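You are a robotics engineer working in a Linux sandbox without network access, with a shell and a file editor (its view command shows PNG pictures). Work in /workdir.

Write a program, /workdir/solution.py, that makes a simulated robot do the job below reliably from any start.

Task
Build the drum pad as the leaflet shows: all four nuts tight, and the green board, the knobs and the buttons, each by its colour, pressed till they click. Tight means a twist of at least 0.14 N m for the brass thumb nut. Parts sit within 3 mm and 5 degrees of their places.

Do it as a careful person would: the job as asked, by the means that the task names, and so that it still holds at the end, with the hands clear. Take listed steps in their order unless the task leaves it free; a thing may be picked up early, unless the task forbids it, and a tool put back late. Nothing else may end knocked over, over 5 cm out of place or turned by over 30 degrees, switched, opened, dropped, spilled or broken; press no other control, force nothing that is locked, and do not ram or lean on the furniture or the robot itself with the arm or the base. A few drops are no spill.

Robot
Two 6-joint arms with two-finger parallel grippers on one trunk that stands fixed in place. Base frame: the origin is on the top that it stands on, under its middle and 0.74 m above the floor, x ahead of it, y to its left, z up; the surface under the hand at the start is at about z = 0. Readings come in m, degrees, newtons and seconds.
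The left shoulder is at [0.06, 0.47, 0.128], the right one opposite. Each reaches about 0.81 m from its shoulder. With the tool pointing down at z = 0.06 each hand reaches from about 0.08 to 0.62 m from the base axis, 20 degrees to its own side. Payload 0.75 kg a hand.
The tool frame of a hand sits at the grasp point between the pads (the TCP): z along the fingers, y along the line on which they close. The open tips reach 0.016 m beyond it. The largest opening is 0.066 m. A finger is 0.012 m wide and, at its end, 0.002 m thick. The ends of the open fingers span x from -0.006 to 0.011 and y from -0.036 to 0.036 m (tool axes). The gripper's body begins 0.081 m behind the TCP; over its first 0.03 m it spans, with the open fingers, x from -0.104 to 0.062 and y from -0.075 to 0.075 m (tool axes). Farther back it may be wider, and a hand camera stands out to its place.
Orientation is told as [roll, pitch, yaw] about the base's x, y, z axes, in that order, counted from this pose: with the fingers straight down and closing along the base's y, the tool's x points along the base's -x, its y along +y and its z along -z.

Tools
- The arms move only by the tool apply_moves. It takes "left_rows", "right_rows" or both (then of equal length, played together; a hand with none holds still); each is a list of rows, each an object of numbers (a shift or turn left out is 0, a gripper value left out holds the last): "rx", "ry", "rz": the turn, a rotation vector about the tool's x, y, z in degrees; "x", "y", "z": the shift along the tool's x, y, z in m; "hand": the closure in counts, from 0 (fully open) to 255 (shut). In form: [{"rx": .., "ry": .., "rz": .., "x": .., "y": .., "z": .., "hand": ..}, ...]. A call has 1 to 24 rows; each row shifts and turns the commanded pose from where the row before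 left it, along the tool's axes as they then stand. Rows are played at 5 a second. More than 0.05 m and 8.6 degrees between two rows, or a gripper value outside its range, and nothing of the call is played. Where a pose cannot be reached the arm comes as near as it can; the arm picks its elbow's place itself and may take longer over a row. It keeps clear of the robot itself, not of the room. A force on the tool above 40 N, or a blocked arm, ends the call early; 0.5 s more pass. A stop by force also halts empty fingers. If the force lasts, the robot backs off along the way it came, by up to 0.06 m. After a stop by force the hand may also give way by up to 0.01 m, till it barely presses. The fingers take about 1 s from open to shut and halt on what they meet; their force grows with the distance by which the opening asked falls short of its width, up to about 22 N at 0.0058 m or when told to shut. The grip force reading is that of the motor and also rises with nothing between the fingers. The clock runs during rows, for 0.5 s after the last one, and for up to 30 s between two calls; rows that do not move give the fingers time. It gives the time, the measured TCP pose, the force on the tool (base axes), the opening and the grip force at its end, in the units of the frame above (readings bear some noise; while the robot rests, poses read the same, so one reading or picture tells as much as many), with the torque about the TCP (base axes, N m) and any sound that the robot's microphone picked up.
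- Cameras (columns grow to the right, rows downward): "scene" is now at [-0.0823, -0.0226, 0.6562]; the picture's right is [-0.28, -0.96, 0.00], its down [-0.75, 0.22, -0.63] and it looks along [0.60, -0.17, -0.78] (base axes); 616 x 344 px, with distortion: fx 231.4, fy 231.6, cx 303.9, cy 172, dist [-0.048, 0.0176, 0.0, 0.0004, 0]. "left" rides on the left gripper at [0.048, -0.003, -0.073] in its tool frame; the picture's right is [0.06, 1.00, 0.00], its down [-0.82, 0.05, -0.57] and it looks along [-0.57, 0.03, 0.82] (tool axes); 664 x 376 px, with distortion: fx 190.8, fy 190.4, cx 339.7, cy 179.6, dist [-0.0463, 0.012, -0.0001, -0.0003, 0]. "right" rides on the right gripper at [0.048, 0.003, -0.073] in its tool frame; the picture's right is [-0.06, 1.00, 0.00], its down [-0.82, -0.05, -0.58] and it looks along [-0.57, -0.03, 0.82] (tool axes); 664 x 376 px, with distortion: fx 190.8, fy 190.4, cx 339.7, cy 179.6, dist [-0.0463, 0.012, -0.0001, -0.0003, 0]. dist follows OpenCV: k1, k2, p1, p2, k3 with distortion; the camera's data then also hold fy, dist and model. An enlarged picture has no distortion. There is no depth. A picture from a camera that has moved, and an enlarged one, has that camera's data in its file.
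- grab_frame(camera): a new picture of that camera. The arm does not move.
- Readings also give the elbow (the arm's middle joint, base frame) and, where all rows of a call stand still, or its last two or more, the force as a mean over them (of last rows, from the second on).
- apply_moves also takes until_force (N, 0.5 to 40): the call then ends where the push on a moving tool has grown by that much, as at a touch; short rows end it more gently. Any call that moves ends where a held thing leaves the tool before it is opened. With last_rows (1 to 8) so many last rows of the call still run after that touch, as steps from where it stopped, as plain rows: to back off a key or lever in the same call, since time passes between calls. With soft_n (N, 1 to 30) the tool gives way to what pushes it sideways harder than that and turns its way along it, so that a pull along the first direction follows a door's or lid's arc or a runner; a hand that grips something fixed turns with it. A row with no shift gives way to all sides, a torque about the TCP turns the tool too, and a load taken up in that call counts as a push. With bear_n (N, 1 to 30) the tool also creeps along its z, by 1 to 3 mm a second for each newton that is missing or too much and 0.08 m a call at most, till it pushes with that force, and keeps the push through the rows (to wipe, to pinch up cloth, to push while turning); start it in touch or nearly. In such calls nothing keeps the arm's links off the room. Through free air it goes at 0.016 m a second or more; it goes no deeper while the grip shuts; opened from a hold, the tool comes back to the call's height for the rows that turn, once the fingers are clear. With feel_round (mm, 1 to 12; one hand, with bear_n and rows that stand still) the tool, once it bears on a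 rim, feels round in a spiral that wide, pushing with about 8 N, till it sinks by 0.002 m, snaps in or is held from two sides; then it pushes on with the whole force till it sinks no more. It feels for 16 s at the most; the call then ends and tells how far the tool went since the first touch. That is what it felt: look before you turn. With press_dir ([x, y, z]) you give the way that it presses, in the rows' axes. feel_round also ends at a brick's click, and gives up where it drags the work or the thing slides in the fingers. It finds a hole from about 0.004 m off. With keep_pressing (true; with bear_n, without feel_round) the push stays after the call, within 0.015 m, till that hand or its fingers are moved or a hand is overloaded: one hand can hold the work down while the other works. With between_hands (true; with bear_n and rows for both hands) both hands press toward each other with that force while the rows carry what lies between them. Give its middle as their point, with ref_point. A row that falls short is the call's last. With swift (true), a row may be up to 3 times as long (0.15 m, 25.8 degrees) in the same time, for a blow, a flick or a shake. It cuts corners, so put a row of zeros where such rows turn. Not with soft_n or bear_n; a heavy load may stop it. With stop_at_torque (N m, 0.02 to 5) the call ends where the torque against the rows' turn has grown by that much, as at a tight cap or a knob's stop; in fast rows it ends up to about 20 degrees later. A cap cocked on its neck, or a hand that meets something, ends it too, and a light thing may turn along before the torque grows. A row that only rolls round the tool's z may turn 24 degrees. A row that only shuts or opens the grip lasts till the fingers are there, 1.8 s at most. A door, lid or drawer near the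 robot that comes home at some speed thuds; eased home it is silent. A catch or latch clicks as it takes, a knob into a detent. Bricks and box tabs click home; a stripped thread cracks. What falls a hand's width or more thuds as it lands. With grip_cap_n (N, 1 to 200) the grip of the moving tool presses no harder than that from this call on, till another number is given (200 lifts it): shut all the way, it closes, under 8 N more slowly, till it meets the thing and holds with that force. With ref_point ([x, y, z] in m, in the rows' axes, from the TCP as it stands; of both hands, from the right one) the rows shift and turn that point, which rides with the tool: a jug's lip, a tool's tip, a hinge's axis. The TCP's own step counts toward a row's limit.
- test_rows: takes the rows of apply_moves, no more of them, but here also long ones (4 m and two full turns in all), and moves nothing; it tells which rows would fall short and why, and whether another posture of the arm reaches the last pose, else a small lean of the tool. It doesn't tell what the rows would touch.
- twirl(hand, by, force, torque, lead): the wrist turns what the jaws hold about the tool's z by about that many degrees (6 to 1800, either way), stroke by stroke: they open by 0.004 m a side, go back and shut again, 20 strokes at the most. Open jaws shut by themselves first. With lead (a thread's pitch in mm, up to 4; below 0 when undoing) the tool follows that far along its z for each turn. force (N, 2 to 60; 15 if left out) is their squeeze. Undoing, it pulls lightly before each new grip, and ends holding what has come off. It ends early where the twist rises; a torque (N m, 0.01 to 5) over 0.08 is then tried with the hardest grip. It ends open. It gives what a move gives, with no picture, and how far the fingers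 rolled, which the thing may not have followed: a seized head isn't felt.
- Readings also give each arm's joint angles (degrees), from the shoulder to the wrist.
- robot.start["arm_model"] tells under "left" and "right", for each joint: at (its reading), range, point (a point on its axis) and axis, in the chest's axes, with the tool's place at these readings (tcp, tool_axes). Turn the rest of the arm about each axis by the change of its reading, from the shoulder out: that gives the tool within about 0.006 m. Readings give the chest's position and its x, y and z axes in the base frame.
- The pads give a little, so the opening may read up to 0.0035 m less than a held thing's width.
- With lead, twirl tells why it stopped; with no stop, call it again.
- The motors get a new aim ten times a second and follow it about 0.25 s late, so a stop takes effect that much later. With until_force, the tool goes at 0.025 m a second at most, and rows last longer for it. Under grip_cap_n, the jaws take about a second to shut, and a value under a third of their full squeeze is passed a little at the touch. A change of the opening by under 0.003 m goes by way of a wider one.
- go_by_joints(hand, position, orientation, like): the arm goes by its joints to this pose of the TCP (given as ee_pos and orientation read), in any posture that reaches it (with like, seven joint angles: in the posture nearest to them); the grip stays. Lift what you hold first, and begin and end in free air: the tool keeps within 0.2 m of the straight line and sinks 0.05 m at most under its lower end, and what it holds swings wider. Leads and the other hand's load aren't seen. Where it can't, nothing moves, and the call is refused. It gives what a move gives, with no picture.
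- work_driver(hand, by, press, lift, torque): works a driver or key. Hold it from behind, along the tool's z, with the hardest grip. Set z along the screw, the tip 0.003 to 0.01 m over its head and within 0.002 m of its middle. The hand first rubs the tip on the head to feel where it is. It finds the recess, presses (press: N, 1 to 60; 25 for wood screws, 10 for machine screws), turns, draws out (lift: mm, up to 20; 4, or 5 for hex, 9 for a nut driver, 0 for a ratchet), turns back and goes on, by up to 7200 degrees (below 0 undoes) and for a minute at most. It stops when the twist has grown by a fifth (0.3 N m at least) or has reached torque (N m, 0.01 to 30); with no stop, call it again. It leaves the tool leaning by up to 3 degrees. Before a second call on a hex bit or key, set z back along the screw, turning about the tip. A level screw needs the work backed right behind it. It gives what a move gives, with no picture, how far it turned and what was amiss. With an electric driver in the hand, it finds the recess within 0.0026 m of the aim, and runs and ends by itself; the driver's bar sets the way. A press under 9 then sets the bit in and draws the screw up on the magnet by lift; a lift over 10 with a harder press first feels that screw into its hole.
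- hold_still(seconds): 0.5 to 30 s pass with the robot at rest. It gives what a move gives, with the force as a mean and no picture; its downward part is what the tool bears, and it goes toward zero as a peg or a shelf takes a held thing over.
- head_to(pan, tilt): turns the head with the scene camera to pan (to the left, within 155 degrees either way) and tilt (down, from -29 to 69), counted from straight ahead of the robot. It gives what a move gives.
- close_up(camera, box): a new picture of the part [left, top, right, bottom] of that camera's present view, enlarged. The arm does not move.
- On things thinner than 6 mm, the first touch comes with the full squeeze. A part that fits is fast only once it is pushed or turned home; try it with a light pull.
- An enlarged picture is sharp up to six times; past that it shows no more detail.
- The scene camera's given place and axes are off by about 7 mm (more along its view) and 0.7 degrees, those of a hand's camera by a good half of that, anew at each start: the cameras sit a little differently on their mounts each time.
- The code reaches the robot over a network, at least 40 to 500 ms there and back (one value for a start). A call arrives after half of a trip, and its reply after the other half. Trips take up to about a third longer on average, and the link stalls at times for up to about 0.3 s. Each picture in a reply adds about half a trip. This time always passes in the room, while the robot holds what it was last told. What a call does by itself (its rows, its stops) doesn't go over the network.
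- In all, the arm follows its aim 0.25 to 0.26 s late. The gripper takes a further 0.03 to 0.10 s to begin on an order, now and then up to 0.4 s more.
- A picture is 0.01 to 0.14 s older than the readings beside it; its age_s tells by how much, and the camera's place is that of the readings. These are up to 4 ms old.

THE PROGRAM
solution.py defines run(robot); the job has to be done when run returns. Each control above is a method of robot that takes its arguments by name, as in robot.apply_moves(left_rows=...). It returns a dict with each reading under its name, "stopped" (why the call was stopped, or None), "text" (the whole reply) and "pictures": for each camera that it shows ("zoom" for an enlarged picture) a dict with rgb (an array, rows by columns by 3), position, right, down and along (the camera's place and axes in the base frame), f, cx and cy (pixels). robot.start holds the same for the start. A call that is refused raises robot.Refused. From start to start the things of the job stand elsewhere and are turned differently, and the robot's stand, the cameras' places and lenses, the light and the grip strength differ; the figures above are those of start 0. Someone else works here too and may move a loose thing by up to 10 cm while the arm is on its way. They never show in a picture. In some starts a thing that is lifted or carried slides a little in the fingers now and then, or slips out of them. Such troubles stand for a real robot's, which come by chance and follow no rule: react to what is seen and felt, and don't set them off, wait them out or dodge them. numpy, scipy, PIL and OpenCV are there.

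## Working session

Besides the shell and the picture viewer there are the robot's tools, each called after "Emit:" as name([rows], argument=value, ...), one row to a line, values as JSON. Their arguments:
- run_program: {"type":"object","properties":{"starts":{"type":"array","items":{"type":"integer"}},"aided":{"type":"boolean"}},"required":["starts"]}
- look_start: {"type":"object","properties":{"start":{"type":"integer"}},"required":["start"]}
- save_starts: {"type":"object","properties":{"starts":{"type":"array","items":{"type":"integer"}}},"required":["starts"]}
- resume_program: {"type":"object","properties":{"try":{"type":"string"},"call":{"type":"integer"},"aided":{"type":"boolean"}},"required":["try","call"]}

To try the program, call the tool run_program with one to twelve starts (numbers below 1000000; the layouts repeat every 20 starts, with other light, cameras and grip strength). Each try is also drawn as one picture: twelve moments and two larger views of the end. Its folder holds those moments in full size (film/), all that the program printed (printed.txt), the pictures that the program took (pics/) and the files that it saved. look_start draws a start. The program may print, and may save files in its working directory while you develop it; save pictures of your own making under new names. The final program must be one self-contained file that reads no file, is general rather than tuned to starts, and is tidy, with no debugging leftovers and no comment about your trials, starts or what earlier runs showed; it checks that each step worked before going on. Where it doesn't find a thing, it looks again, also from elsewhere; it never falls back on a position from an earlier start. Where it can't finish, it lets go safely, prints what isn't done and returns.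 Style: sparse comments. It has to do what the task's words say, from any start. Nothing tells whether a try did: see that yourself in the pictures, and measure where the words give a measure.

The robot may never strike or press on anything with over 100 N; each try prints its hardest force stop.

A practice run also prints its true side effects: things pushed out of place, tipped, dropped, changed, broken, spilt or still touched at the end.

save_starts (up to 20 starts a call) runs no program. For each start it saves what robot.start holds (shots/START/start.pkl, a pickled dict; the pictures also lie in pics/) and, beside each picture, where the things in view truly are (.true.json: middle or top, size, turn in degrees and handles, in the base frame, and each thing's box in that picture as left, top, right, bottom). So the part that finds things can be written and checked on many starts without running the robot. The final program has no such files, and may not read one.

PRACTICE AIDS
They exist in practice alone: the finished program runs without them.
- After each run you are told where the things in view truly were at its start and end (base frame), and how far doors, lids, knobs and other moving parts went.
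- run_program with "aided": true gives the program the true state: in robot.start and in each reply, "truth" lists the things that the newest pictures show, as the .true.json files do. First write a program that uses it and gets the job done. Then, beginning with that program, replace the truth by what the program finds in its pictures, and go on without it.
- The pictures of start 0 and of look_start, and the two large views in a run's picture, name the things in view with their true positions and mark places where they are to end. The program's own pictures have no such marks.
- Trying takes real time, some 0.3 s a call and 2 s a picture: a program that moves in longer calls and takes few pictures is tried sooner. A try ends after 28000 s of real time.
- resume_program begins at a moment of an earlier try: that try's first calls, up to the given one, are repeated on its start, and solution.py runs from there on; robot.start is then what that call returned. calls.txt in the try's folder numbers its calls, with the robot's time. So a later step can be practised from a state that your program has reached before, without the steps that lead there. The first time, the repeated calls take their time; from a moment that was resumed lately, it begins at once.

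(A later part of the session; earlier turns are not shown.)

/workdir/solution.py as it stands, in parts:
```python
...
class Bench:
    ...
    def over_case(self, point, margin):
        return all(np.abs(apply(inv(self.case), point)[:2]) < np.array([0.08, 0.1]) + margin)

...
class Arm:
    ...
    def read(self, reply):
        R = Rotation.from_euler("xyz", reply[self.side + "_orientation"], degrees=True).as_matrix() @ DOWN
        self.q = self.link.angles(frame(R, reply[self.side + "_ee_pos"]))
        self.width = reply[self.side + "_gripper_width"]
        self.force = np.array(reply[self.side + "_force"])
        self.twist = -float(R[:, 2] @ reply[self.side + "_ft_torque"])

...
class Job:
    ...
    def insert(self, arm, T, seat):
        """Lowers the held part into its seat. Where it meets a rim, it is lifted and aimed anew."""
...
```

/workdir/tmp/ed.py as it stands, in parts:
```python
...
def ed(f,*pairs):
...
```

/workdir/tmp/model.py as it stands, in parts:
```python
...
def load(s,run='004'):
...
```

```bash
cd /workdir; python3 - <<'E'
import os;os.chdir('tmp')
import sys;sys.path.insert(0,'.')
from ed import ed
ed('i_find','''    by_mat_edge = (0.94, 1.06) if known and not bench.over_case(point, 0.02) else ()
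    for tilt, level in product(kind.rests + slants, {bench.level(point * k) for k in (1, *by_mat_edge)}):
''','''    scales = (0.94, 1, 1.06) if known and not bench.over_case(point, 0.02) else (1,)
    levels = {bench.level(point * scale) for scale in scales}  # by the mat's edge there are two
    for tilt, level in product(kind.rests + slants, levels):
''')
E
python3 build.py && python3 tmp/mock.py 009_start18 2>&1 | tail -3; python3 build.py final; wc solution.py; grep -nE "dbg|say\(|checkpoint|note_|versus|pickle|open\(|truth|U6|resumed" solution.py; python3 -m pyflakes solution.py 2>&1 | head; python3 -c "import solution; print('ok')"; grep -n "#" solution.py | cut -c1-150; cat src/j_wrench.py
```

```text
2312 lines
522 1014   creep [-0.0 -0.0 -3.0] miss [-0.0 -0.0 -0.0]
523 1015   press 1.16 [-0.1 -0.1 2.8] [0.0 0.0 0.0]
[] 1020.7000000000642 24.774178494
2182 lines
  2182  14315 106904 solution.py
python3.13: No module named pyflakes
ok
23:# ---------------------------------------------------------------- geometry
111:# ---------------------------------------------------------------- pictures
210:# ---------------------------------------------------------------- fitting edge models
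421:# ---------------------------------------------------------------- an arm's kinematics
478:# ---------------------------------------------------------------- the kit, in mm
564:# ---------------------------------------------------------------- the loose parts, in mm
719:# ---------------------------------------------------------------- what stands on the bench
845:# ---------------------------------------------------------------- an arm
889:    # Where the hand truly is.
945:    # Pictures.
1001:    # Moving. Each joint rests anywhere within a band of friction round its command.
1231:            if off[2] < 2.2 * MM and most < 10:  # rows without a turn keep the wrist from jerking
1236:# ---------------------------------------------------------------- the head camera
1313:# ---------------------------------------------------------------- finding parts in pictures
1390:    levels = {bench.level(point * scale) for scale in scales}  # by the mat's edge there are two
1525:# ---------------------------------------------------------------- choosing grips
1694:# ---------------------------------------------------------------- turning a thumb nut
1798:# ---------------------------------------------------------------- the job
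1865:    # Finding the parts.
1947:    # Picking up and setting down.
2034:    # Fitting a part.
2071:            arm.travel(shifted(T, hover + [-0.15, 0.02 * np.sign(target[1, 3]), 0]))  # round the open holes


# ---------------------------------------------------------------- turning a thumb nut

TIGHT, WRIST_DRAG, SWING, NUT_GAP = 0.14, 0.07, 158 * DEG, 0.031
NUT_SEATED = (LID_LEVEL + PLATE_THICK) * MM


class Wrench:
    """Runs a nut down its stud and tightens it. twists are those read in tugs, less the wrist's own drag."""

    def __init__(self, arm, nut):
        self.arm, self.nut = arm, nut
        self.twists, self.limit = [], 0.06

    @property
    def gap(self):
        return self.nut.pose[2, 3] - NUT_SEATED

    def hold_point(self):
        return self.nut.pose[:3, 3] * [1, 1, 0] + EZ * (NUT_SEATED + max(0, self.gap) + 0.0085)

    def headroom(self):
        """How far over the plate the open fingertips stay when the wrist rolls."""
        T = self.arm.pose
        return apply(T, 0.016 * EZ)[2] - 0.02 * norm(T[:2, 2]) - NUT_SEATED

    def pose(self, height):
        """The most upright pose in reach, wound back for a stroke."""
        for lean in np.arange(21) * DEG:
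            T = self.arm.over(self.hold_point() + EZ * height, lean) @ frame(turn_z(-150 * DEG), -PAD[2] * EZ)
            if self.arm.solve(T)[2] > 20 * DEG:
                return T
        raise Trouble("the nut is out of reach")

    def measure(self):
        nut = self.nut
        pic = self.arm.zoom(nut.middle, 0.028)
        seen = near_pose(pic, NUT, [nut.pose], spread(3, 0.5), slack=0.014)
        say("nut", seen.merit, seen.pose[:3, 3] / MM, seen.tilt / DEG, versus(seen, pic))  #dbg
        if seen.merit < 0.3:
            raise Trouble("the nut isn't on its stud")
        nut.pose = frame(None, seen.pose[:3, 3])

    def take(self, off_axis):
        arm = self.arm
        if norm(apply(inv(arm.pose), self.hold_point())[:2] * [0.6, 1]) > 0.007:
            raise Trouble("the hand has drifted off the nut")
        arm.settle(self.hold_point(), (off_axis, 0, PAD[2]), 0.7 * MM, 3)
        arm.set_opening(0)
        if abs(arm.width - 0.021) > 0.002:
            raise Trouble("the fingers missed the nut")
        arm.ease(0.6 * MM, self.gap > 4 * MM)

    def turn(self, angle, **options):
        arm = self.arm
        stopped = arm.roll(angle, **options)["stopped"]
        say("  turn", angle / DEG, "twist %.3f" % arm.twist, arm.width / MM, apply(inv(arm.pose), self.nut.middle) / MM, arm.q[5] / DEG, nut_truth(self.nut.middle * [1, 1, 0]))  #dbg
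        return bool(stopped)

    def wind_back(self, to):
        arm = self.arm
        arm.set_opening(NUT_GAP)
        if not arm.tracked:
            arm.regain_track()
        for _ in range(3):
            if self.headroom() < 1.7 * MM:
                arm.creep(arm.pose[:3, 3] + EZ * (3.2 * MM - self.headroom()))
        arm.roll(to - arm.q[5])
        self.measure()

    def stroke(self):
        """One swing of the wrist. Tells whether the twist has risen."""
        self.take(0.8 * MM)
        return self.turn(SWING - self.arm.q[5], stop_at_torque=self.limit + 0.06 * (self.gap > 2 * MM)) or self.arm.twist > 0.15

    def tug(self):
        """Turns till the fingers slip, and tells whether the nut resists. It is taken off-centre, as it walks across them."""
        self.take(3.5 * MM)
        for _ in range(4):
            self.turn(9 * DEG)
            self.twists.append(self.arm.twist - WRIST_DRAG)
        return max(self.twists[-4:]) > 0.07

    def tight(self, margin):
        return self.gap < 2 * MM and sum(twist > TIGHT + margin for twist in self.twists) >= 3

    def tighten(self):
        arm = self.arm
        arm.travel(self.pose(0.03), NUT_GAP + 0.004)
        arm.look()
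        self.measure()
        arm.slide(self.pose(0.014), self.pose(0.002), pace=0.008, rest=2)
        resists, tugs = False, 0
        for _ in range(24):
            if resists:
                resists = self.tug()
                tugs, self.limit = tugs + resists, self.limit + 0.02
            else:
                resists = self.stroke()
            self.wind_back(-60 * DEG if resists else -SWING)
            if tugs >= 2 and self.tight(0.04) or tugs >= 6:
                break
        arm.rise(0.03)
        say("twists", np.array(self.twists) * 100, self.gap / MM)  #dbg
        if not self.tight(0):
            raise Trouble("the nut isn't tight")
```

```bash
cd /workdir; cp solution.py tmp/solution_035.py; rm -rf tmp/src_035; cp -r src tmp/src_035; python3 - <<'E'
import ast,re
s=open('/workdir/solution.py').read();t=ast.parse(s)
names={n.name for n in ast.walk(t) if isinstance(n,(ast.FunctionDef,ast.ClassDef))}|{x.id for n in t.body if isinstance(n,ast.Assign) for tg in n.targets for x in ast.walk(tg) if isinstance(x,ast.Name)}
print('unused:',[n for n in names if len(re.findall(r'\b%s\b'%n,s))<2])
print(max(map(len,s.splitlines())))
E
```

```text
unused: ['on_level', 'run', '__add__', 'pointing_down']
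144
```

Emit:
run_program(starts=[248,249,250,251,252,253,254,255,256,257,258,259], aided=false)

```text
start 248: the program ran to its end; ended at 1284 s after 887 calls; force stops 0; side effects: none; picture: runs/035_start248/film.png
truly, at the start (base frame, m): block battery middle [0.404, -0.104, 0.017], turned -96.0 degrees; small loudspeaker middle [0.462, -0.038, 0.017], turned -60.0 degrees; top plate middle [0.34, 0.282, 0.029], turned -90.0 degrees; encoder board middle [0.473, -0.211, 0.037], turned 84.0 degrees; brass thumb nut middle [0.128, 0.137, 0.007], turned -17.0 degrees; brass thumb nut middle [0.113, 0.061, 0.007], turned 163.0 degrees; brass thumb nut middle [0.186, 0.014, 0.016], turned -40.0 degrees; brass thumb nut middle [0.206, -0.057, 0.016], turned -162.0 degrees; yellow arcade button middle [0.229, -0.176, 0.023], turned -156.0 degrees; green arcade button middle [0.279, -0.115, 0.023], turned -90.0 degrees; yellow arcade button middle [0.279, -0.251, 0.023], turned -90.0 degrees; red arcade button middle [0.279, -0.183, 0.023], turned -90.0 degrees; blue arcade button middle [0.18, -0.286, 0.023], turned 105.0 degrees; red arcade button middle [0.117, -0.174, 0.014], turned 45.0 degrees; encoder knob middle [0.304, -0.075, 0.018], turned 175.0 degrees; encoder knob middle [0.343, -0.195, 0.018], turned -90.0 degrees
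truly, at the end (base frame, m): top plate middle [0.338, 0.051, 0.063], turned -89.0 degrees; brass thumb nut middle [0.402, 0.136, 0.064], turned -26.0 degrees; brass thumb nut middle [0.272, 0.135, 0.064], turned 151.0 degrees; brass thumb nut middle [0.404, -0.034, 0.064], turned -98.0 degrees; brass thumb nut middle [0.274, -0.035, 0.064], turned 150.0 degrees; yellow arcade button middle [0.332, 0.095, 0.056], turned -153.0 degrees; green arcade button middle [0.333, 0.051, 0.056], turned -30.0 degrees; yellow arcade button middle [0.334, 0.007, 0.056], turned -80.0 degrees; red arcade button middle [0.292, 0.006, 0.056], turned -90.0 degrees; blue arcade button middle [0.291, 0.05, 0.056], turned 97.0 degrees; red arcade button middle [0.29, 0.094, 0.056], turned 31.0 degrees; encoder knob middle [0.373, 0.103, 0.068], turned 163.0 degrees; encoder knob middle [0.375, -0.001, 0.068], turned -80.0 degrees; blue patch lead middle [0.345, 0.548, 0.012]; red patch lead middle [0.345, 0.508, 0.012]; orange patch lead middle [0.345, 0.588, 0.012]
The drum pad is built.

start 249: the program ran to its end; ended at 1210 s after 868 calls; force stops 0; side effects: none; picture: runs/035_start249/film.png
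truly, at the start (base frame, m): block battery middle [0.599, -0.213, 0.008], turned 75.0 degrees; small loudspeaker middle [0.337, -0.271, 0.017], turned 5.0 degrees; top plate middle [0.34, 0.282, 0.029], turned -90.0 degrees; encoder board middle [0.449, -0.184, 0.035], turned 67.0 degrees; brass thumb nut middle [0.155, 0.166, 0.007], turned 97.0 degrees; brass thumb nut middle [0.174, 0.072, 0.016], turned 127.0 degrees; brass thumb nut middle [0.15, -0.001, 0.011], turned -97.0 degrees; brass thumb nut middle [0.144, -0.089, 0.007], turned -118.0 degrees; yellow arcade button middle [0.044, -0.199, 0.014], turned -61.0 degrees; green arcade button middle [0.281, -0.129, 0.023], turned 28.0 degrees; yellow arcade button middle [0.279, -0.251, 0.023], turned -90.0 degrees; red arcade button middle [0.236, -0.215, 0.023], turned 177.0 degrees; blue arcade button middle [0.06, -0.283, 0.014], turned -122.0 degrees; red arcade button middle [0.11, -0.192, 0.014], turned 38.0 degrees; encoder knob middle [0.351, -0.111, 0.018], turned 36.0 degrees; encoder knob middle [0.324, -0.192, 0.018], turned 35.0 degrees
truly, at the end (base frame, m): top plate middle [0.34, 0.049, 0.063], turned -90.0 degrees; brass thumb nut middle [0.405, 0.133, 0.064], turned 34.0 degrees; brass thumb nut middle [0.275, 0.135, 0.064], turned 102.0 degrees; brass thumb nut middle [0.403, -0.037, 0.064], turned 67.0 degrees; brass thumb nut middle [0.273, -0.035, 0.064], turned -138.0 degrees; yellow arcade button middle [0.335, 0.093, 0.056], turned -115.0 degrees; green arcade button middle [0.335, 0.049, 0.056], turned 40.0 degrees; yellow arcade button middle [0.334, 0.005, 0.056], turned -75.0 degrees; red arcade button middle [0.292, 0.005, 0.056], turned 174.0 degrees; blue arcade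 button middle [0.293, 0.049, 0.056], turned -164.0 degrees; red arcade button middle [0.293, 0.093, 0.056], turned 38.0 degrees; encoder knob middle [0.375, 0.101, 0.068], turned 8.0 degrees; encoder knob middle [0.375, -0.003, 0.068], turned 40.0 degrees; blue patch lead middle [0.345, 0.548, 0.012]; red patch lead middle [0.345, 0.508, 0.012]; orange patch lead middle [0.345, 0.588, 0.012]
The drum pad is built.

start 250: the program ran to its end; ended at 1229 s after 838 calls; force stops 0; side effects: none; picture: runs/035_start250/film.png
truly, at the start (base frame, m): block battery middle [0.275, -0.304, 0.017], turned 167.0 degrees; small loudspeaker middle [0.51, -0.116, 0.017], turned 9.0 degrees; top plate middle [0.39, 0.182, 0.029], turned -90.0 degrees; encoder board middle [0.486, -0.252, 0.031], turned 157.0 degrees; brass thumb nut middle [0.187, 0.086, 0.007], turned 96.0 degrees; brass thumb nut middle [0.2, 0.029, 0.007], turned 26.0 degrees; brass thumb nut middle [0.197, -0.064, 0.007], turned 99.0 degrees; brass thumb nut middle [0.225, -0.126, 0.016], turned 153.0 degrees; yellow arcade button middle [0.156, -0.227, 0.014], turned -119.0 degrees; green arcade button middle [0.329, -0.215, 0.023], turned -90.0 degrees; yellow arcade button middle [0.353, -0.35, 0.023], turned 79.0 degrees; red arcade button middle [0.329, -0.283, 0.023], turned -90.0 degrees; blue arcade button middle [0.102, -0.3, 0.014], turned 69.0 degrees; red arcade button middle [0.231, -0.184, 0.023], turned -52.0 degrees; encoder knob middle [0.38, -0.186, 0.018], turned -134.0 degrees; encoder knob middle [0.393, -0.295, 0.018], turned -90.0 degrees
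truly, at the end (base frame, m): top plate middle [0.388, -0.05, 0.063], turned -89.0 degrees; encoder board middle [0.425, -0.049, 0.049], turned -89.0 degrees; brass thumb nut middle [0.453, 0.036, 0.064], turned 82.0 degrees; brass thumb nut middle [0.323, 0.035, 0.064], turned -1.0 degrees; brass thumb nut middle [0.455, -0.134, 0.064], turned 35.0 degrees; brass thumb nut middle [0.325, -0.135, 0.064], turned 105.0 degrees; yellow arcade button middle [0.383, -0.006, 0.056], turned -131.0 degrees; green arcade button middle [0.383, -0.05, 0.056], turned -109.0 degrees; yellow arcade button middle [0.383, -0.094, 0.056], turned 109.0 degrees; red arcade button middle [0.341, -0.095, 0.056], turned -91.0 degrees; blue arcade button middle [0.341, -0.051, 0.056], turned 39.0 degrees; red arcade button middle [0.341, -0.007, 0.056], turned -67.0 degrees; encoder knob middle [0.424, 0.003, 0.068], turned -124.0 degrees; encoder knob middle [0.425, -0.101, 0.068], turned -81.0 degrees; blue t-shirt middle [0.377, -0.523, 0.034], its own corners (two of the hem, then the upper outer ends) [[0.377, -0.592, 0.002], [0.377, -0.536, 0.001], [0.471, -0.496, 0.001], [0.295, -0.583, 0.005]], the middle of its top edge [0.382, -0.432, 0.002], 21% lying open; purple patch plug middle [0.262, 0.528, 0.014], turned -90.0 degrees
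The drum pad is built.

start 251: the program ran to its end; ended at 1153 s after 834 calls; force stops 0; side effects: none; picture: runs/035_start251/film.png
truly, at the start (base frame, m): block battery middle [0.383, -0.358, 0.017], turned 37.0 degrees; small loudspeaker middle [0.463, -0.077, 0.017], turned -40.0 degrees; top plate middle [0.34, 0.182, 0.029], turned -90.0 degrees; encoder board middle [0.475, -0.28, 0.038], turned -90.0 degrees; brass thumb nut middle [0.181, 0.019, 0.016], turned 119.0 degrees; brass thumb nut middle [0.083, -0.086, 0.007], turned -27.0 degrees; brass thumb nut middle [0.145, -0.1, 0.007], turned 6.0 degrees; brass thumb nut middle [0.103, -0.18, 0.007], turned 102.0 degrees; yellow arcade button middle [0.055, -0.261, 0.014], turned -82.0 degrees; green arcade button middle [0.267, -0.226, 0.023], turned 26.0 degrees; yellow arcade button middle [0.279, -0.351, 0.023], turned -90.0 degrees; red arcade button middle [0.203, -0.274, 0.023], turned 12.0 degrees; blue arcade button middle [0.185, -0.347, 0.023], turned -103.0 degrees; red arcade button middle [0.181, -0.194, 0.023], turned 178.0 degrees; encoder knob middle [0.334, -0.221, 0.018], turned 42.0 degrees; encoder knob middle [0.361, -0.309, 0.018], turned 83.0 degrees
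truly, at the end (base frame, m): top plate middle [0.339, -0.05, 0.063], turned -90.0 degrees; brass thumb nut middle [0.404, 0.035, 0.064], turned 118.0 degrees; brass thumb nut middle [0.274, 0.035, 0.064], turned -15.0 degrees; brass thumb nut middle [0.404, -0.135, 0.064], turned -59.0 degrees; brass thumb nut middle [0.274, -0.135, 0.064], turned 34.0 degrees; yellow arcade button middle [0.334, -0.006, 0.056], turned -135.0 degrees; green arcade button middle [0.334, -0.05, 0.056], turned -4.0 degrees; yellow arcade button middle [0.334, -0.094, 0.056], turned -60.0 degrees; red arcade button middle [0.292, -0.007, 0.056], turned -1.0 degrees; blue arcade button middle [0.292, -0.051, 0.056], turned -104.0 degrees; red arcade button middle [0.292, -0.095, 0.056], turned 163.0 degrees; encoder knob middle [0.375, 0.002, 0.068], turned 53.0 degrees; encoder knob middle [0.375, -0.102, 0.068], turned 108.0 degrees; blue t-shirt middle [0.327, -0.523, 0.034], its own corners (two of the hem, then the upper outer ends) [[0.327, -0.592, 0.002], [0.327, -0.536, 0.001], [0.421, -0.496, 0.001], [0.245, -0.583, 0.005]], the middle of its top edge [0.332, -0.432, 0.002], 21% lying open; purple patch lead middle [0.345, 0.528, 0.012]; orange patch lead middle [0.345, 0.488, 0.012]
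The drum pad is built.

start 252: the program ran to its end; ended at 1303 s after 924 calls; force stops 0; side effects: none; picture: runs/035_start252/film.png
truly, at the start (base frame, m): block battery middle [0.411, -0.189, 0.017], turned -77.0 degrees; small loudspeaker middle [0.405, -0.088, 0.017], turned -91.0 degrees; top plate middle [0.34, 0.282, 0.029], turned -90.0 degrees; encoder board middle [0.475, -0.18, 0.038], turned -90.0 degrees; brass thumb nut middle [0.139, 0.127, 0.007], turned 55.0 degrees; brass thumb nut middle [0.141, -0.018, 0.007], turned 27.0 degrees; brass thumb nut middle [0.195, 0.005, 0.016], turned 5.0 degrees; brass thumb nut middle [0.227, -0.06, 0.016], turned 56.0 degrees; yellow arcade button middle [0.114, -0.21, 0.014], turned -119.0 degrees; green arcade button middle [0.281, -0.095, 0.023], turned -17.0 degrees; yellow arcade button middle [0.252, -0.23, 0.023], turned -66.0 degrees; red arcade button middle [0.279, -0.183, 0.023], turned -90.0 degrees; blue arcade button middle [0.229, -0.333, 0.014], turned 125.0 degrees; red arcade button middle [0.182, -0.085, 0.023], turned -89.0 degrees; encoder knob middle [0.343, -0.125, 0.018], turned -90.0 degrees; encoder knob middle [0.324, -0.186, 0.018], turned -173.0 degrees
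truly, at the end (base frame, m): top plate middle [0.341, 0.049, 0.063], turned -90.0 degrees; brass thumb nut middle [0.405, 0.135, 0.064], turned 136.0 degrees; brass thumb nut middle [0.404, -0.035, 0.064], turned -37.0 degrees; brass thumb nut middle [0.275, 0.135, 0.064], turned -31.0 degrees; brass thumb nut middle [0.274, -0.035, 0.064], turned 22.0 degrees; yellow arcade button middle [0.336, 0.093, 0.056], turned 126.0 degrees; green arcade button middle [0.336, 0.049, 0.056], turned 20.0 degrees; yellow arcade button middle [0.336, 0.005, 0.056], turned -52.0 degrees; red arcade button middle [0.294, 0.005, 0.056], turned -88.0 degrees; blue arcade button middle [0.294, 0.049, 0.056], turned 137.0 degrees; red arcade button middle [0.294, 0.093, 0.056], turned -105.0 degrees; encoder knob middle [0.376, 0.102, 0.068], turned -108.0 degrees; encoder knob middle [0.376, -0.002, 0.068], turned -159.0 degrees; blue patch lead middle [0.345, 0.548, 0.012]; red patch lead middle [0.345, 0.508, 0.012]; orange patch lead middle [0.345, 0.588, 0.012]
front left nut: the fingers missed the nut
The drum pad is built.

start 253: the program ran to its end; ended at 1320 s after 834 calls; force stops 0; side effects: none; picture: runs/035_start253/film.png
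truly, at the start (base frame, m): block battery middle [0.502, -0.286, 0.017], turned -151.0 degrees; small loudspeaker middle [0.397, -0.124, 0.017], turned 5.0 degrees; top plate middle [0.34, 0.282, 0.029], turned -90.0 degrees; encoder board middle [0.475, -0.18, 0.038], turned -90.0 degrees; brass thumb nut middle [0.093, 0.097, 0.007], turned 136.0 degrees; brass thumb nut middle [0.18, 0.082, 0.016], turned -108.0 degrees; brass thumb nut middle [0.175, -0.011, 0.016], turned -87.0 degrees; brass thumb nut middle [0.212, -0.034, 0.016], turned -90.0 degrees; yellow arcade button middle [0.123, -0.16, 0.014], turned -10.0 degrees; green arcade button middle [0.279, -0.115, 0.023], turned -90.0 degrees; yellow arcade button middle [0.256, -0.334, 0.014], turned 41.0 degrees; red arcade button middle [0.275, -0.159, 0.023], turned 2.0 degrees; blue arcade button middle [0.184, -0.287, 0.023], turned 142.0 degrees; red arcade button middle [0.083, -0.043, 0.014], turned 26.0 degrees; encoder knob middle [0.333, -0.092, 0.018], turned 58.0 degrees; encoder knob middle [0.304, -0.222, 0.018], turned -49.0 degrees
truly, at the end (base frame, m): top plate middle [0.34, 0.049, 0.063], turned -90.0 degrees; brass thumb nut middle [0.405, 0.135, 0.064], turned 148.0 degrees; brass thumb nut middle [0.275, 0.135, 0.064], turned -130.0 degrees; brass thumb nut middle [0.275, -0.035, 0.064], turned -75.0 degrees; brass thumb nut middle [0.405, -0.035, 0.064], turned -118.0 degrees; yellow arcade button middle [0.335, 0.093, 0.056], turned 21.0 degrees; green arcade button middle [0.335, 0.049, 0.056], turned -84.0 degrees; yellow arcade button middle [0.335, 0.005, 0.056], turned -98.0 degrees; red arcade button middle [0.293, 0.005, 0.056], turned -2.0 degrees; blue arcade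 button middle [0.293, 0.049, 0.056], turned 131.0 degrees; red arcade button middle [0.293, 0.093, 0.056], turned -60.0 degrees; encoder knob middle [0.376, 0.102, 0.068], turned 81.0 degrees; encoder knob middle [0.376, -0.002, 0.068], turned -37.0 degrees; blue patch lead middle [0.345, 0.548, 0.012]; red patch lead middle [0.345, 0.508, 0.012]; orange patch lead middle [0.345, 0.588, 0.012]
The drum pad is built.

start 254: the program ran to its end; ended at 1305 s after 831 calls; force stops 0; side effects: none; picture: runs/035_start254/film.png
truly, at the start (base frame, m): block battery middle [0.364, -0.132, 0.017], turned -172.0 degrees; small loudspeaker middle [0.347, -0.26, 0.017], turned -85.0 degrees; top plate middle [0.34, 0.282, 0.029], turned -90.0 degrees; encoder board middle [0.491, -0.134, 0.038], turned 86.0 degrees; brass thumb nut middle [0.146, 0.179, 0.007], turned -96.0 degrees; brass thumb nut middle [0.211, 0.032, 0.016], turned -70.0 degrees; brass thumb nut middle [0.138, -0.08, 0.007], turned -4.0 degrees; brass thumb nut middle [0.174, -0.031, 0.016], turned 79.0 degrees; yellow arcade button middle [0.21, -0.23, 0.023], turned 110.0 degrees; green arcade button middle [0.289, -0.096, 0.023], turned -26.0 degrees; yellow arcade button middle [0.272, -0.265, 0.023], turned 171.0 degrees; red arcade button middle [0.267, -0.169, 0.023], turned -101.0 degrees; blue arcade button middle [0.111, -0.225, 0.014], turned 177.0 degrees; red arcade button middle [0.229, -0.083, 0.023], turned 169.0 degrees; encoder knob middle [0.37, -0.08, 0.018], turned -33.0 degrees; encoder knob middle [0.313, -0.169, 0.018], turned 106.0 degrees
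truly, at the end (base frame, m): top plate middle [0.34, 0.05, 0.063], turned -91.0 degrees; brass thumb nut middle [0.405, 0.135, 0.064], turned -90.0 degrees; brass thumb nut middle [0.275, 0.135, 0.064], turned -94.0 degrees; brass thumb nut middle [0.275, -0.035, 0.064], turned -52.0 degrees; brass thumb nut middle [0.405, -0.035, 0.064], turned 2.0 degrees; yellow arcade button middle [0.335, 0.094, 0.056], turned 77.0 degrees; green arcade button middle [0.335, 0.05, 0.056], turned 17.0 degrees; yellow arcade button middle [0.334, 0.006, 0.056], turned -178.0 degrees; red arcade button middle [0.292, 0.006, 0.056], turned -113.0 degrees; blue arcade button middle [0.293, 0.05, 0.056], turned 144.0 degrees; red arcade button middle [0.293, 0.094, 0.056], turned 154.0 degrees; encoder knob middle [0.376, 0.102, 0.068], turned -29.0 degrees; encoder knob middle [0.376, -0.002, 0.068], turned 114.0 degrees; blue patch lead middle [0.345, 0.548, 0.012]; red patch lead middle [0.345, 0.508, 0.012]; orange patch lead middle [0.345, 0.588, 0.012]
The drum pad is built.

start 255: the program ran to its end; ended at 1162 s after 841 calls; force stops 0; side effects: none; picture: runs/035_start255/film.png
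truly, at the start (base frame, m): block battery middle [0.43, -0.24, 0.017], turned -91.0 degrees; small loudspeaker middle [0.153, -0.21, 0.013], turned -74.0 degrees; top plate middle [0.34, 0.282, 0.029], turned -90.0 degrees; encoder board middle [0.475, -0.18, 0.038], turned -90.0 degrees; brass thumb nut middle [0.224, 0.166, 0.016], turned -180.0 degrees; brass thumb nut middle [0.147, 0.015, 0.007], turned -28.0 degrees; brass thumb nut middle [0.199, -0.021, 0.016], turned 120.0 degrees; brass thumb nut middle [0.074, 0.068, 0.007], turned 14.0 degrees; yellow arcade button middle [0.215, -0.183, 0.023], turned -90.0 degrees; green arcade button middle [0.243, -0.127, 0.023], turned 54.0 degrees; yellow arcade button middle [0.298, -0.278, 0.023], turned 171.0 degrees; red arcade button middle [0.263, -0.209, 0.023], turned 39.0 degrees; blue arcade button middle [0.203, -0.271, 0.023], turned 174.0 degrees; red arcade button middle [0.101, -0.12, 0.014], turned 174.0 degrees; encoder knob middle [0.315, -0.084, 0.018], turned 89.0 degrees; encoder knob middle [0.329, -0.173, 0.018], turned -40.0 degrees
truly, at the end (base frame, m): top plate middle [0.34, 0.05, 0.063], turned -90.0 degrees; encoder board middle [0.376, 0.05, 0.049], turned -90.0 degrees; brass thumb nut middle [0.405, 0.135, 0.064], turned 162.0 degrees; brass thumb nut middle [0.405, -0.035, 0.064], turned -88.0 degrees; brass thumb nut middle [0.275, -0.035, 0.064], turned 80.0 degrees; brass thumb nut middle [0.275, 0.135, 0.064], turned -33.0 degrees; yellow arcade button middle [0.336, 0.094, 0.056], turned -92.0 degrees; green arcade button middle [0.335, 0.05, 0.056], turned 98.0 degrees; yellow arcade button middle [0.335, 0.006, 0.056], turned -174.0 degrees; red arcade button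 middle [0.293, 0.006, 0.056], turned 38.0 degrees; blue arcade button middle [0.293, 0.05, 0.056], turned 176.0 degrees; red arcade button middle [0.294, 0.094, 0.056], turned 161.0 degrees; encoder knob middle [0.376, 0.102, 0.068], turned 74.0 degrees; encoder knob middle [0.376, -0.002, 0.068], turned -34.0 degrees; blue patch lead middle [0.345, 0.548, 0.012]; red patch lead middle [0.345, 0.508, 0.012]
battery: the battery slipped out
The drum pad is built.

start 256: the program ran to its end; ended at 1340 s after 873 calls; force stops 0; side effects: none; picture: runs/035_start256/film.png
truly, at the start (base frame, m): block battery middle [0.265, -0.304, 0.017], turned 27.0 degrees; small loudspeaker middle [0.519, -0.027, 0.017], turned 52.0 degrees; top plate middle [0.39, 0.232, 0.029], turned -90.0 degrees; encoder board middle [0.515, -0.286, 0.037], turned -88.0 degrees; brass thumb nut middle [0.231, 0.07, 0.016], turned -57.0 degrees; brass thumb nut middle [0.179, 0.11, 0.007], turned 168.0 degrees; brass thumb nut middle [0.207, -0.021, 0.011], turned -89.0 degrees; brass thumb nut middle [0.208, -0.141, 0.011], turned -87.0 degrees; yellow arcade button middle [0.13, -0.226, 0.014], turned 101.0 degrees; green arcade button middle [0.335, -0.186, 0.023], turned 24.0 degrees; yellow arcade button middle [0.329, -0.301, 0.023], turned -90.0 degrees; red arcade button middle [0.293, -0.254, 0.023], turned -90.0 degrees; blue arcade button middle [0.282, -0.393, 0.014], turned -51.0 degrees; red arcade button middle [0.182, -0.21, 0.014], turned -172.0 degrees; encoder knob middle [0.393, -0.175, 0.018], turned -90.0 degrees; encoder knob middle [0.403, -0.211, 0.018], turned 114.0 degrees
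truly, at the end (base frame, m): top plate middle [0.39, -0.001, 0.063], turned -90.0 degrees; brass thumb nut middle [0.325, 0.085, 0.064], turned -69.0 degrees; brass thumb nut middle [0.455, 0.085, 0.064], turned 164.0 degrees; brass thumb nut middle [0.455, -0.085, 0.064], turned 75.0 degrees; brass thumb nut middle [0.325, -0.085, 0.064], turned -168.0 degrees; yellow arcade button middle [0.385, 0.043, 0.056], turned 85.0 degrees; green arcade button middle [0.385, -0.001, 0.056], turned 7.0 degrees; yellow arcade button middle [0.385, -0.045, 0.056], turned -61.0 degrees; red arcade button middle [0.343, -0.045, 0.056], turned -77.0 degrees; blue arcade button middle [0.343, -0.001, 0.056], turned -19.0 degrees; red arcade button middle [0.343, 0.043, 0.056], turned -178.0 degrees; encoder knob middle [0.426, 0.052, 0.068], turned -114.0 degrees; encoder knob middle [0.426, -0.052, 0.068], turned 129.0 degrees; blue t-shirt middle [0.377, -0.473, 0.034], its own corners (two of the hem, then the upper outer ends) [[0.377, -0.542, 0.002], [0.377, -0.486, 0.001], [0.471, -0.446, 0.001], [0.295, -0.533, 0.005]], the middle of its top edge [0.382, -0.382, 0.002], 21% lying open; orange patch plug middle [0.262, 0.538, 0.014], turned -90.0 degrees; purple patch plug middle [0.262, 0.578, 0.014], turned -90.0 degrees
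The drum pad is built.

start 257: the program ran to its end; ended at 1334 s after 1015 calls; force stops 0; side effects: none; picture: runs/035_start257/film.png
truly, at the start (base frame, m): block battery middle [0.374, -0.282, 0.017], turned 179.0 degrees; small loudspeaker middle [0.545, -0.348, 0.014], turned 43.0 degrees; top plate middle [0.39, 0.232, 0.029], turned -90.0 degrees; encoder board middle [0.525, -0.23, 0.038], turned -90.0 degrees; brass thumb nut middle [0.229, 0.103, 0.016], turned 41.0 degrees; brass thumb nut middle [0.143, 0.086, 0.007], turned -161.0 degrees; brass thumb nut middle [0.191, -0.041, 0.007], turned 166.0 degrees; brass thumb nut middle [0.105, -0.021, 0.007], turned 146.0 degrees; yellow arcade button middle [0.189, -0.207, 0.014], turned 79.0 degrees; green arcade button middle [0.326, -0.187, 0.023], turned -15.0 degrees; yellow arcade button middle [0.334, -0.356, 0.014], turned -180.0 degrees; red arcade button middle [0.329, -0.233, 0.023], turned -90.0 degrees; blue arcade button middle [0.108, -0.278, 0.014], turned -5.0 degrees; red arcade button middle [0.166, -0.151, 0.014], turned -164.0 degrees; encoder knob middle [0.388, -0.136, 0.018], turned -99.0 degrees; encoder knob middle [0.393, -0.245, 0.018], turned -90.0 degrees
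truly, at the end (base frame, m): top plate middle [0.391, 0.0, 0.063], turned -90.0 degrees; brass thumb nut middle [0.325, 0.085, 0.064], turned 19.0 degrees; brass thumb nut middle [0.455, 0.085, 0.064], turned -151.0 degrees; brass thumb nut middle [0.325, -0.085, 0.064], turned 127.0 degrees; brass thumb nut middle [0.455, -0.085, 0.064], turned 13.0 degrees; yellow arcade button middle [0.386, 0.044, 0.056], turned 61.0 degrees; green arcade button middle [0.386, 0.0, 0.056], turned -48.0 degrees; yellow arcade button middle [0.386, -0.044, 0.056], turned -16.0 degrees; red arcade button middle [0.344, -0.044, 0.056], turned -80.0 degrees; blue arcade button middle [0.344, 0.0, 0.056], turned -34.0 degrees; red arcade button middle [0.344, 0.044, 0.056], turned 119.0 degrees; encoder knob middle [0.426, 0.052, 0.068], turned -114.0 degrees; encoder knob middle [0.426, -0.052, 0.068], turned -74.0 degrees; blue t-shirt middle [0.371, -0.476, 0.026], its own corners (two of the hem, then the upper outer ends) [[0.377, -0.543, 0.002], [0.377, -0.487, 0.001], [0.469, -0.445, 0.001], [0.295, -0.533, 0.005]], the middle of its top edge [0.383, -0.38, 0.002], 21% lying open; orange patch plug middle [0.262, 0.538, 0.014], turned -90.0 degrees; purple patch plug middle [0.262, 0.578, 0.014], turned -90.0 degrees
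The drum pad is built.

start 258: the program ran to its end; ended at 1303 s after 928 calls; force stops 0; side effects: none; picture: runs/035_start258/film.png
truly, at the start (base frame, m): block battery middle [0.47, -0.102, 0.017], turned 87.0 degrees; small loudspeaker middle [0.466, -0.001, 0.017], turned -24.0 degrees; top plate middle [0.34, 0.232, 0.029], turned -90.0 degrees; encoder board middle [0.475, -0.23, 0.038], turned -90.0 degrees; brass thumb nut middle [0.099, 0.089, 0.007], turned -127.0 degrees; brass thumb nut middle [0.144, 0.073, 0.007], turned -156.0 degrees; brass thumb nut middle [0.148, -0.019, 0.007], turned -175.0 degrees; brass thumb nut middle [0.177, -0.082, 0.016], turned 139.0 degrees; yellow arcade button middle [0.118, -0.223, 0.014], turned 98.0 degrees; green arcade button middle [0.25, -0.163, 0.023], turned -105.0 degrees; yellow arcade button middle [0.279, -0.301, 0.023], turned -90.0 degrees; red arcade button middle [0.304, -0.254, 0.023], turned -126.0 degrees; blue arcade button middle [0.122, -0.285, 0.014], turned 153.0 degrees; red arcade button middle [0.118, -0.133, 0.014], turned 9.0 degrees; encoder knob middle [0.344, -0.134, 0.018], turned 21.0 degrees; encoder knob middle [0.351, -0.232, 0.018], turned 13.0 degrees
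truly, at the end (base frame, m): top plate middle [0.34, -0.003, 0.063], turned -90.0 degrees; brass thumb nut middle [0.404, 0.083, 0.064], turned -128.0 degrees; brass thumb nut middle [0.274, 0.083, 0.064], turned -172.0 degrees; brass thumb nut middle [0.404, -0.087, 0.064], turned 128.0 degrees; brass thumb nut middle [0.274, -0.087, 0.064], turned 87.0 degrees; yellow arcade button middle [0.335, 0.041, 0.056], turned -145.0 degrees; green arcade button middle [0.335, -0.003, 0.056], turned -136.0 degrees; yellow arcade button middle [0.335, -0.047, 0.056], turned -89.0 degrees; red arcade button middle [0.293, -0.047, 0.056], turned -111.0 degrees; blue arcade button middle [0.293, -0.003, 0.056], turned -90.0 degrees; red arcade button middle [0.293, 0.041, 0.056], turned 115.0 degrees; encoder knob middle [0.375, 0.05, 0.068], turned 9.0 degrees; encoder knob middle [0.375, -0.054, 0.068], turned 25.0 degrees; blue t-shirt middle [0.327, -0.473, 0.034], its own corners (two of the hem, then the upper outer ends) [[0.327, -0.542, 0.002], [0.327, -0.486, 0.001], [0.421, -0.446, 0.001], [0.245, -0.533, 0.005]], the middle of its top edge [0.332, -0.382, 0.002], 21% lying open; orange patch lead middle [0.345, 0.538, 0.012]; blue patch lead middle [0.345, 0.498, 0.012]
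The drum pad is built.

start 259: the program ran to its end; ended at 1410 s after 895 calls; force stops 0; side effects: none; picture: runs/035_start259/film.png
truly, at the start (base frame, m): block battery middle [0.525, -0.338, 0.017], turned 137.0 degrees; small loudspeaker middle [0.63, -0.272, 0.008], turned -46.0 degrees; top plate middle [0.39, 0.232, 0.029], turned -90.0 degrees; encoder board middle [0.525, -0.23, 0.038], turned -90.0 degrees; brass thumb nut middle [0.202, 0.133, 0.007], turned 85.0 degrees; brass thumb nut middle [0.212, 0.02, 0.01], turned -94.0 degrees; brass thumb nut middle [0.149, -0.001, 0.007], turned -53.0 degrees; brass thumb nut middle [0.208, -0.029, 0.007], turned -179.0 degrees; yellow arcade button middle [0.147, -0.234, 0.014], turned -88.0 degrees; green arcade button middle [0.352, -0.163, 0.023], turned 95.0 degrees; yellow arcade button middle [0.281, -0.318, 0.023], turned -59.0 degrees; red arcade button middle [0.329, -0.233, 0.023], turned -90.0 degrees; blue arcade button middle [0.248, -0.4, 0.014], turned 128.0 degrees; red arcade button middle [0.23, -0.199, 0.023], turned 175.0 degrees; encoder knob middle [0.411, -0.198, 0.018], turned -57.0 degrees; encoder knob middle [0.417, -0.272, 0.018], turned 88.0 degrees
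truly, at the end (base frame, m): top plate middle [0.389, -0.001, 0.063], turned -90.0 degrees; brass thumb nut middle [0.455, 0.085, 0.064], turned 30.0 degrees; brass thumb nut middle [0.325, 0.085, 0.064], turned -39.0 degrees; brass thumb nut middle [0.454, -0.085, 0.064], turned -122.0 degrees; brass thumb nut middle [0.324, -0.085, 0.064], turned -171.0 degrees; yellow arcade button middle [0.384, 0.043, 0.056], turned 40.0 degrees; green arcade button middle [0.384, -0.001, 0.056], turned 81.0 degrees; yellow arcade button middle [0.385, -0.045, 0.056], turned -45.0 degrees; red arcade button middle [0.343, -0.045, 0.056], turned -83.0 degrees; blue arcade button middle [0.342, -0.001, 0.056], turned 155.0 degrees; red arcade button middle [0.342, 0.043, 0.056], turned 174.0 degrees; encoder knob middle [0.426, 0.052, 0.068], turned -57.0 degrees; encoder knob middle [0.425, -0.052, 0.068], turned 105.0 degrees; blue t-shirt middle [0.377, -0.473, 0.034], its own corners (two of the hem, then the upper outer ends) [[0.377, -0.542, 0.002], [0.377, -0.486, 0.001], [0.471, -0.446, 0.001], [0.295, -0.533, 0.005]], the middle of its top edge [0.382, -0.382, 0.002], 21% lying open; orange patch plug middle [0.262, 0.538, 0.014], turned -90.0 degrees; orange patch lead middle [0.395, 0.538, 0.012]
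The drum pad is built.
```

```bash
cd /workdir; ls runs/035_start255/pics | grep png | sed -n 25,75p | tr '\n' ' '; cat runs/035_start255/pics/040_*.json | head -c 600; cat > tmp/inside.py <<'E'
import sys,glob,json,numpy as np
from PIL import Image,ImageDraw
ims=[]
for d in sorted(glob.glob('/workdir/runs/%s_start*'%sys.argv[1])):
    F=sorted(glob.glob(d+'/pics/*.png'),key=lambda f:int(f.split('/')[-1].split('_')[0]));F=[f for f in F if '/000_' not in f]
    P=np.array([json.load(open(f[:-3]+'json'))['position'] for f in F]);head=P[:,2]>.5
    k=next(i for i in range(25,len(F)) if head[i] and not head[i-1] and not head[i+1] and head[i+2])
    j=max(i for i in range(k) if F[i].endswith('_right.png') or F[i].endswith('_left.png') and i<k-5)
    while F[j+1].endswith('_zoom.png') or 'zoom' in F[j+1]:j+=1
    im=Image.open(F[j]).convert('RGB').resize((400,226),Image.LANCZOS);ImageDraw.Draw(im).text((3,2),d[-3:]+' '+F[j].split('/')[-1],fill='yellow');ims.append(im)
out=Image.new('RGB',(1600,226*-(-len(ims)//4)))
for i,im in enumerate(ims):out.paste(im,(i%4*400,i//4*226))
out.save('/workdir/tmp/inside.png')
E
python3 tmp/inside.py 035
```

```text
046_zoom.png 054_zoom.png 056_right.png 057_zoom.png 068_zoom.png 071_right.png 079_right.png 080_zoom.png 083_right.png 084_zoom.png 092_zoom.png 094_right.png 095_zoom.png 107_zoom.png 110_right.png 111_zoom.png 117_zoom.png 124_zoom.png 125_zoom.png 126_zoom.png 127_zoom.png 128_zoom.png 129_zoom.png 130_zoom.png 133_left.png 134_zoom.png 138_right.png 139_zoom.png 146_zoom.png 148_right.png 149_zoom.png 159_right.png 160_zoom.png 171_zoom.png 175_left.png 176_zoom.png 183_zoom.png 185_left.png 186_zoom.png 188_zoom.png 207_zoom.png 209_zoom.png 212_left.png 213_zoom.png 218_zoom.png 221_left.png 222_zoom.png 231_zoom.png 234_left.png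 235_zoom.png 245_zoom.png {"position": [0.305, -0.022, 0.1625], "right": [-0.8304, 0.5509, 0.0835], "down": [0.3058, 0.3254, 0.8948], "along": [0.4658, 0.7686, -0.4386], "f": 190.8, "cx": 339.7, "cy": 179.6, "fy": 190.4, "dist": [-0.0463, 0.012, -0.0001, -0.0003, 0], "model": "radial", "age_s": 0.031}
```

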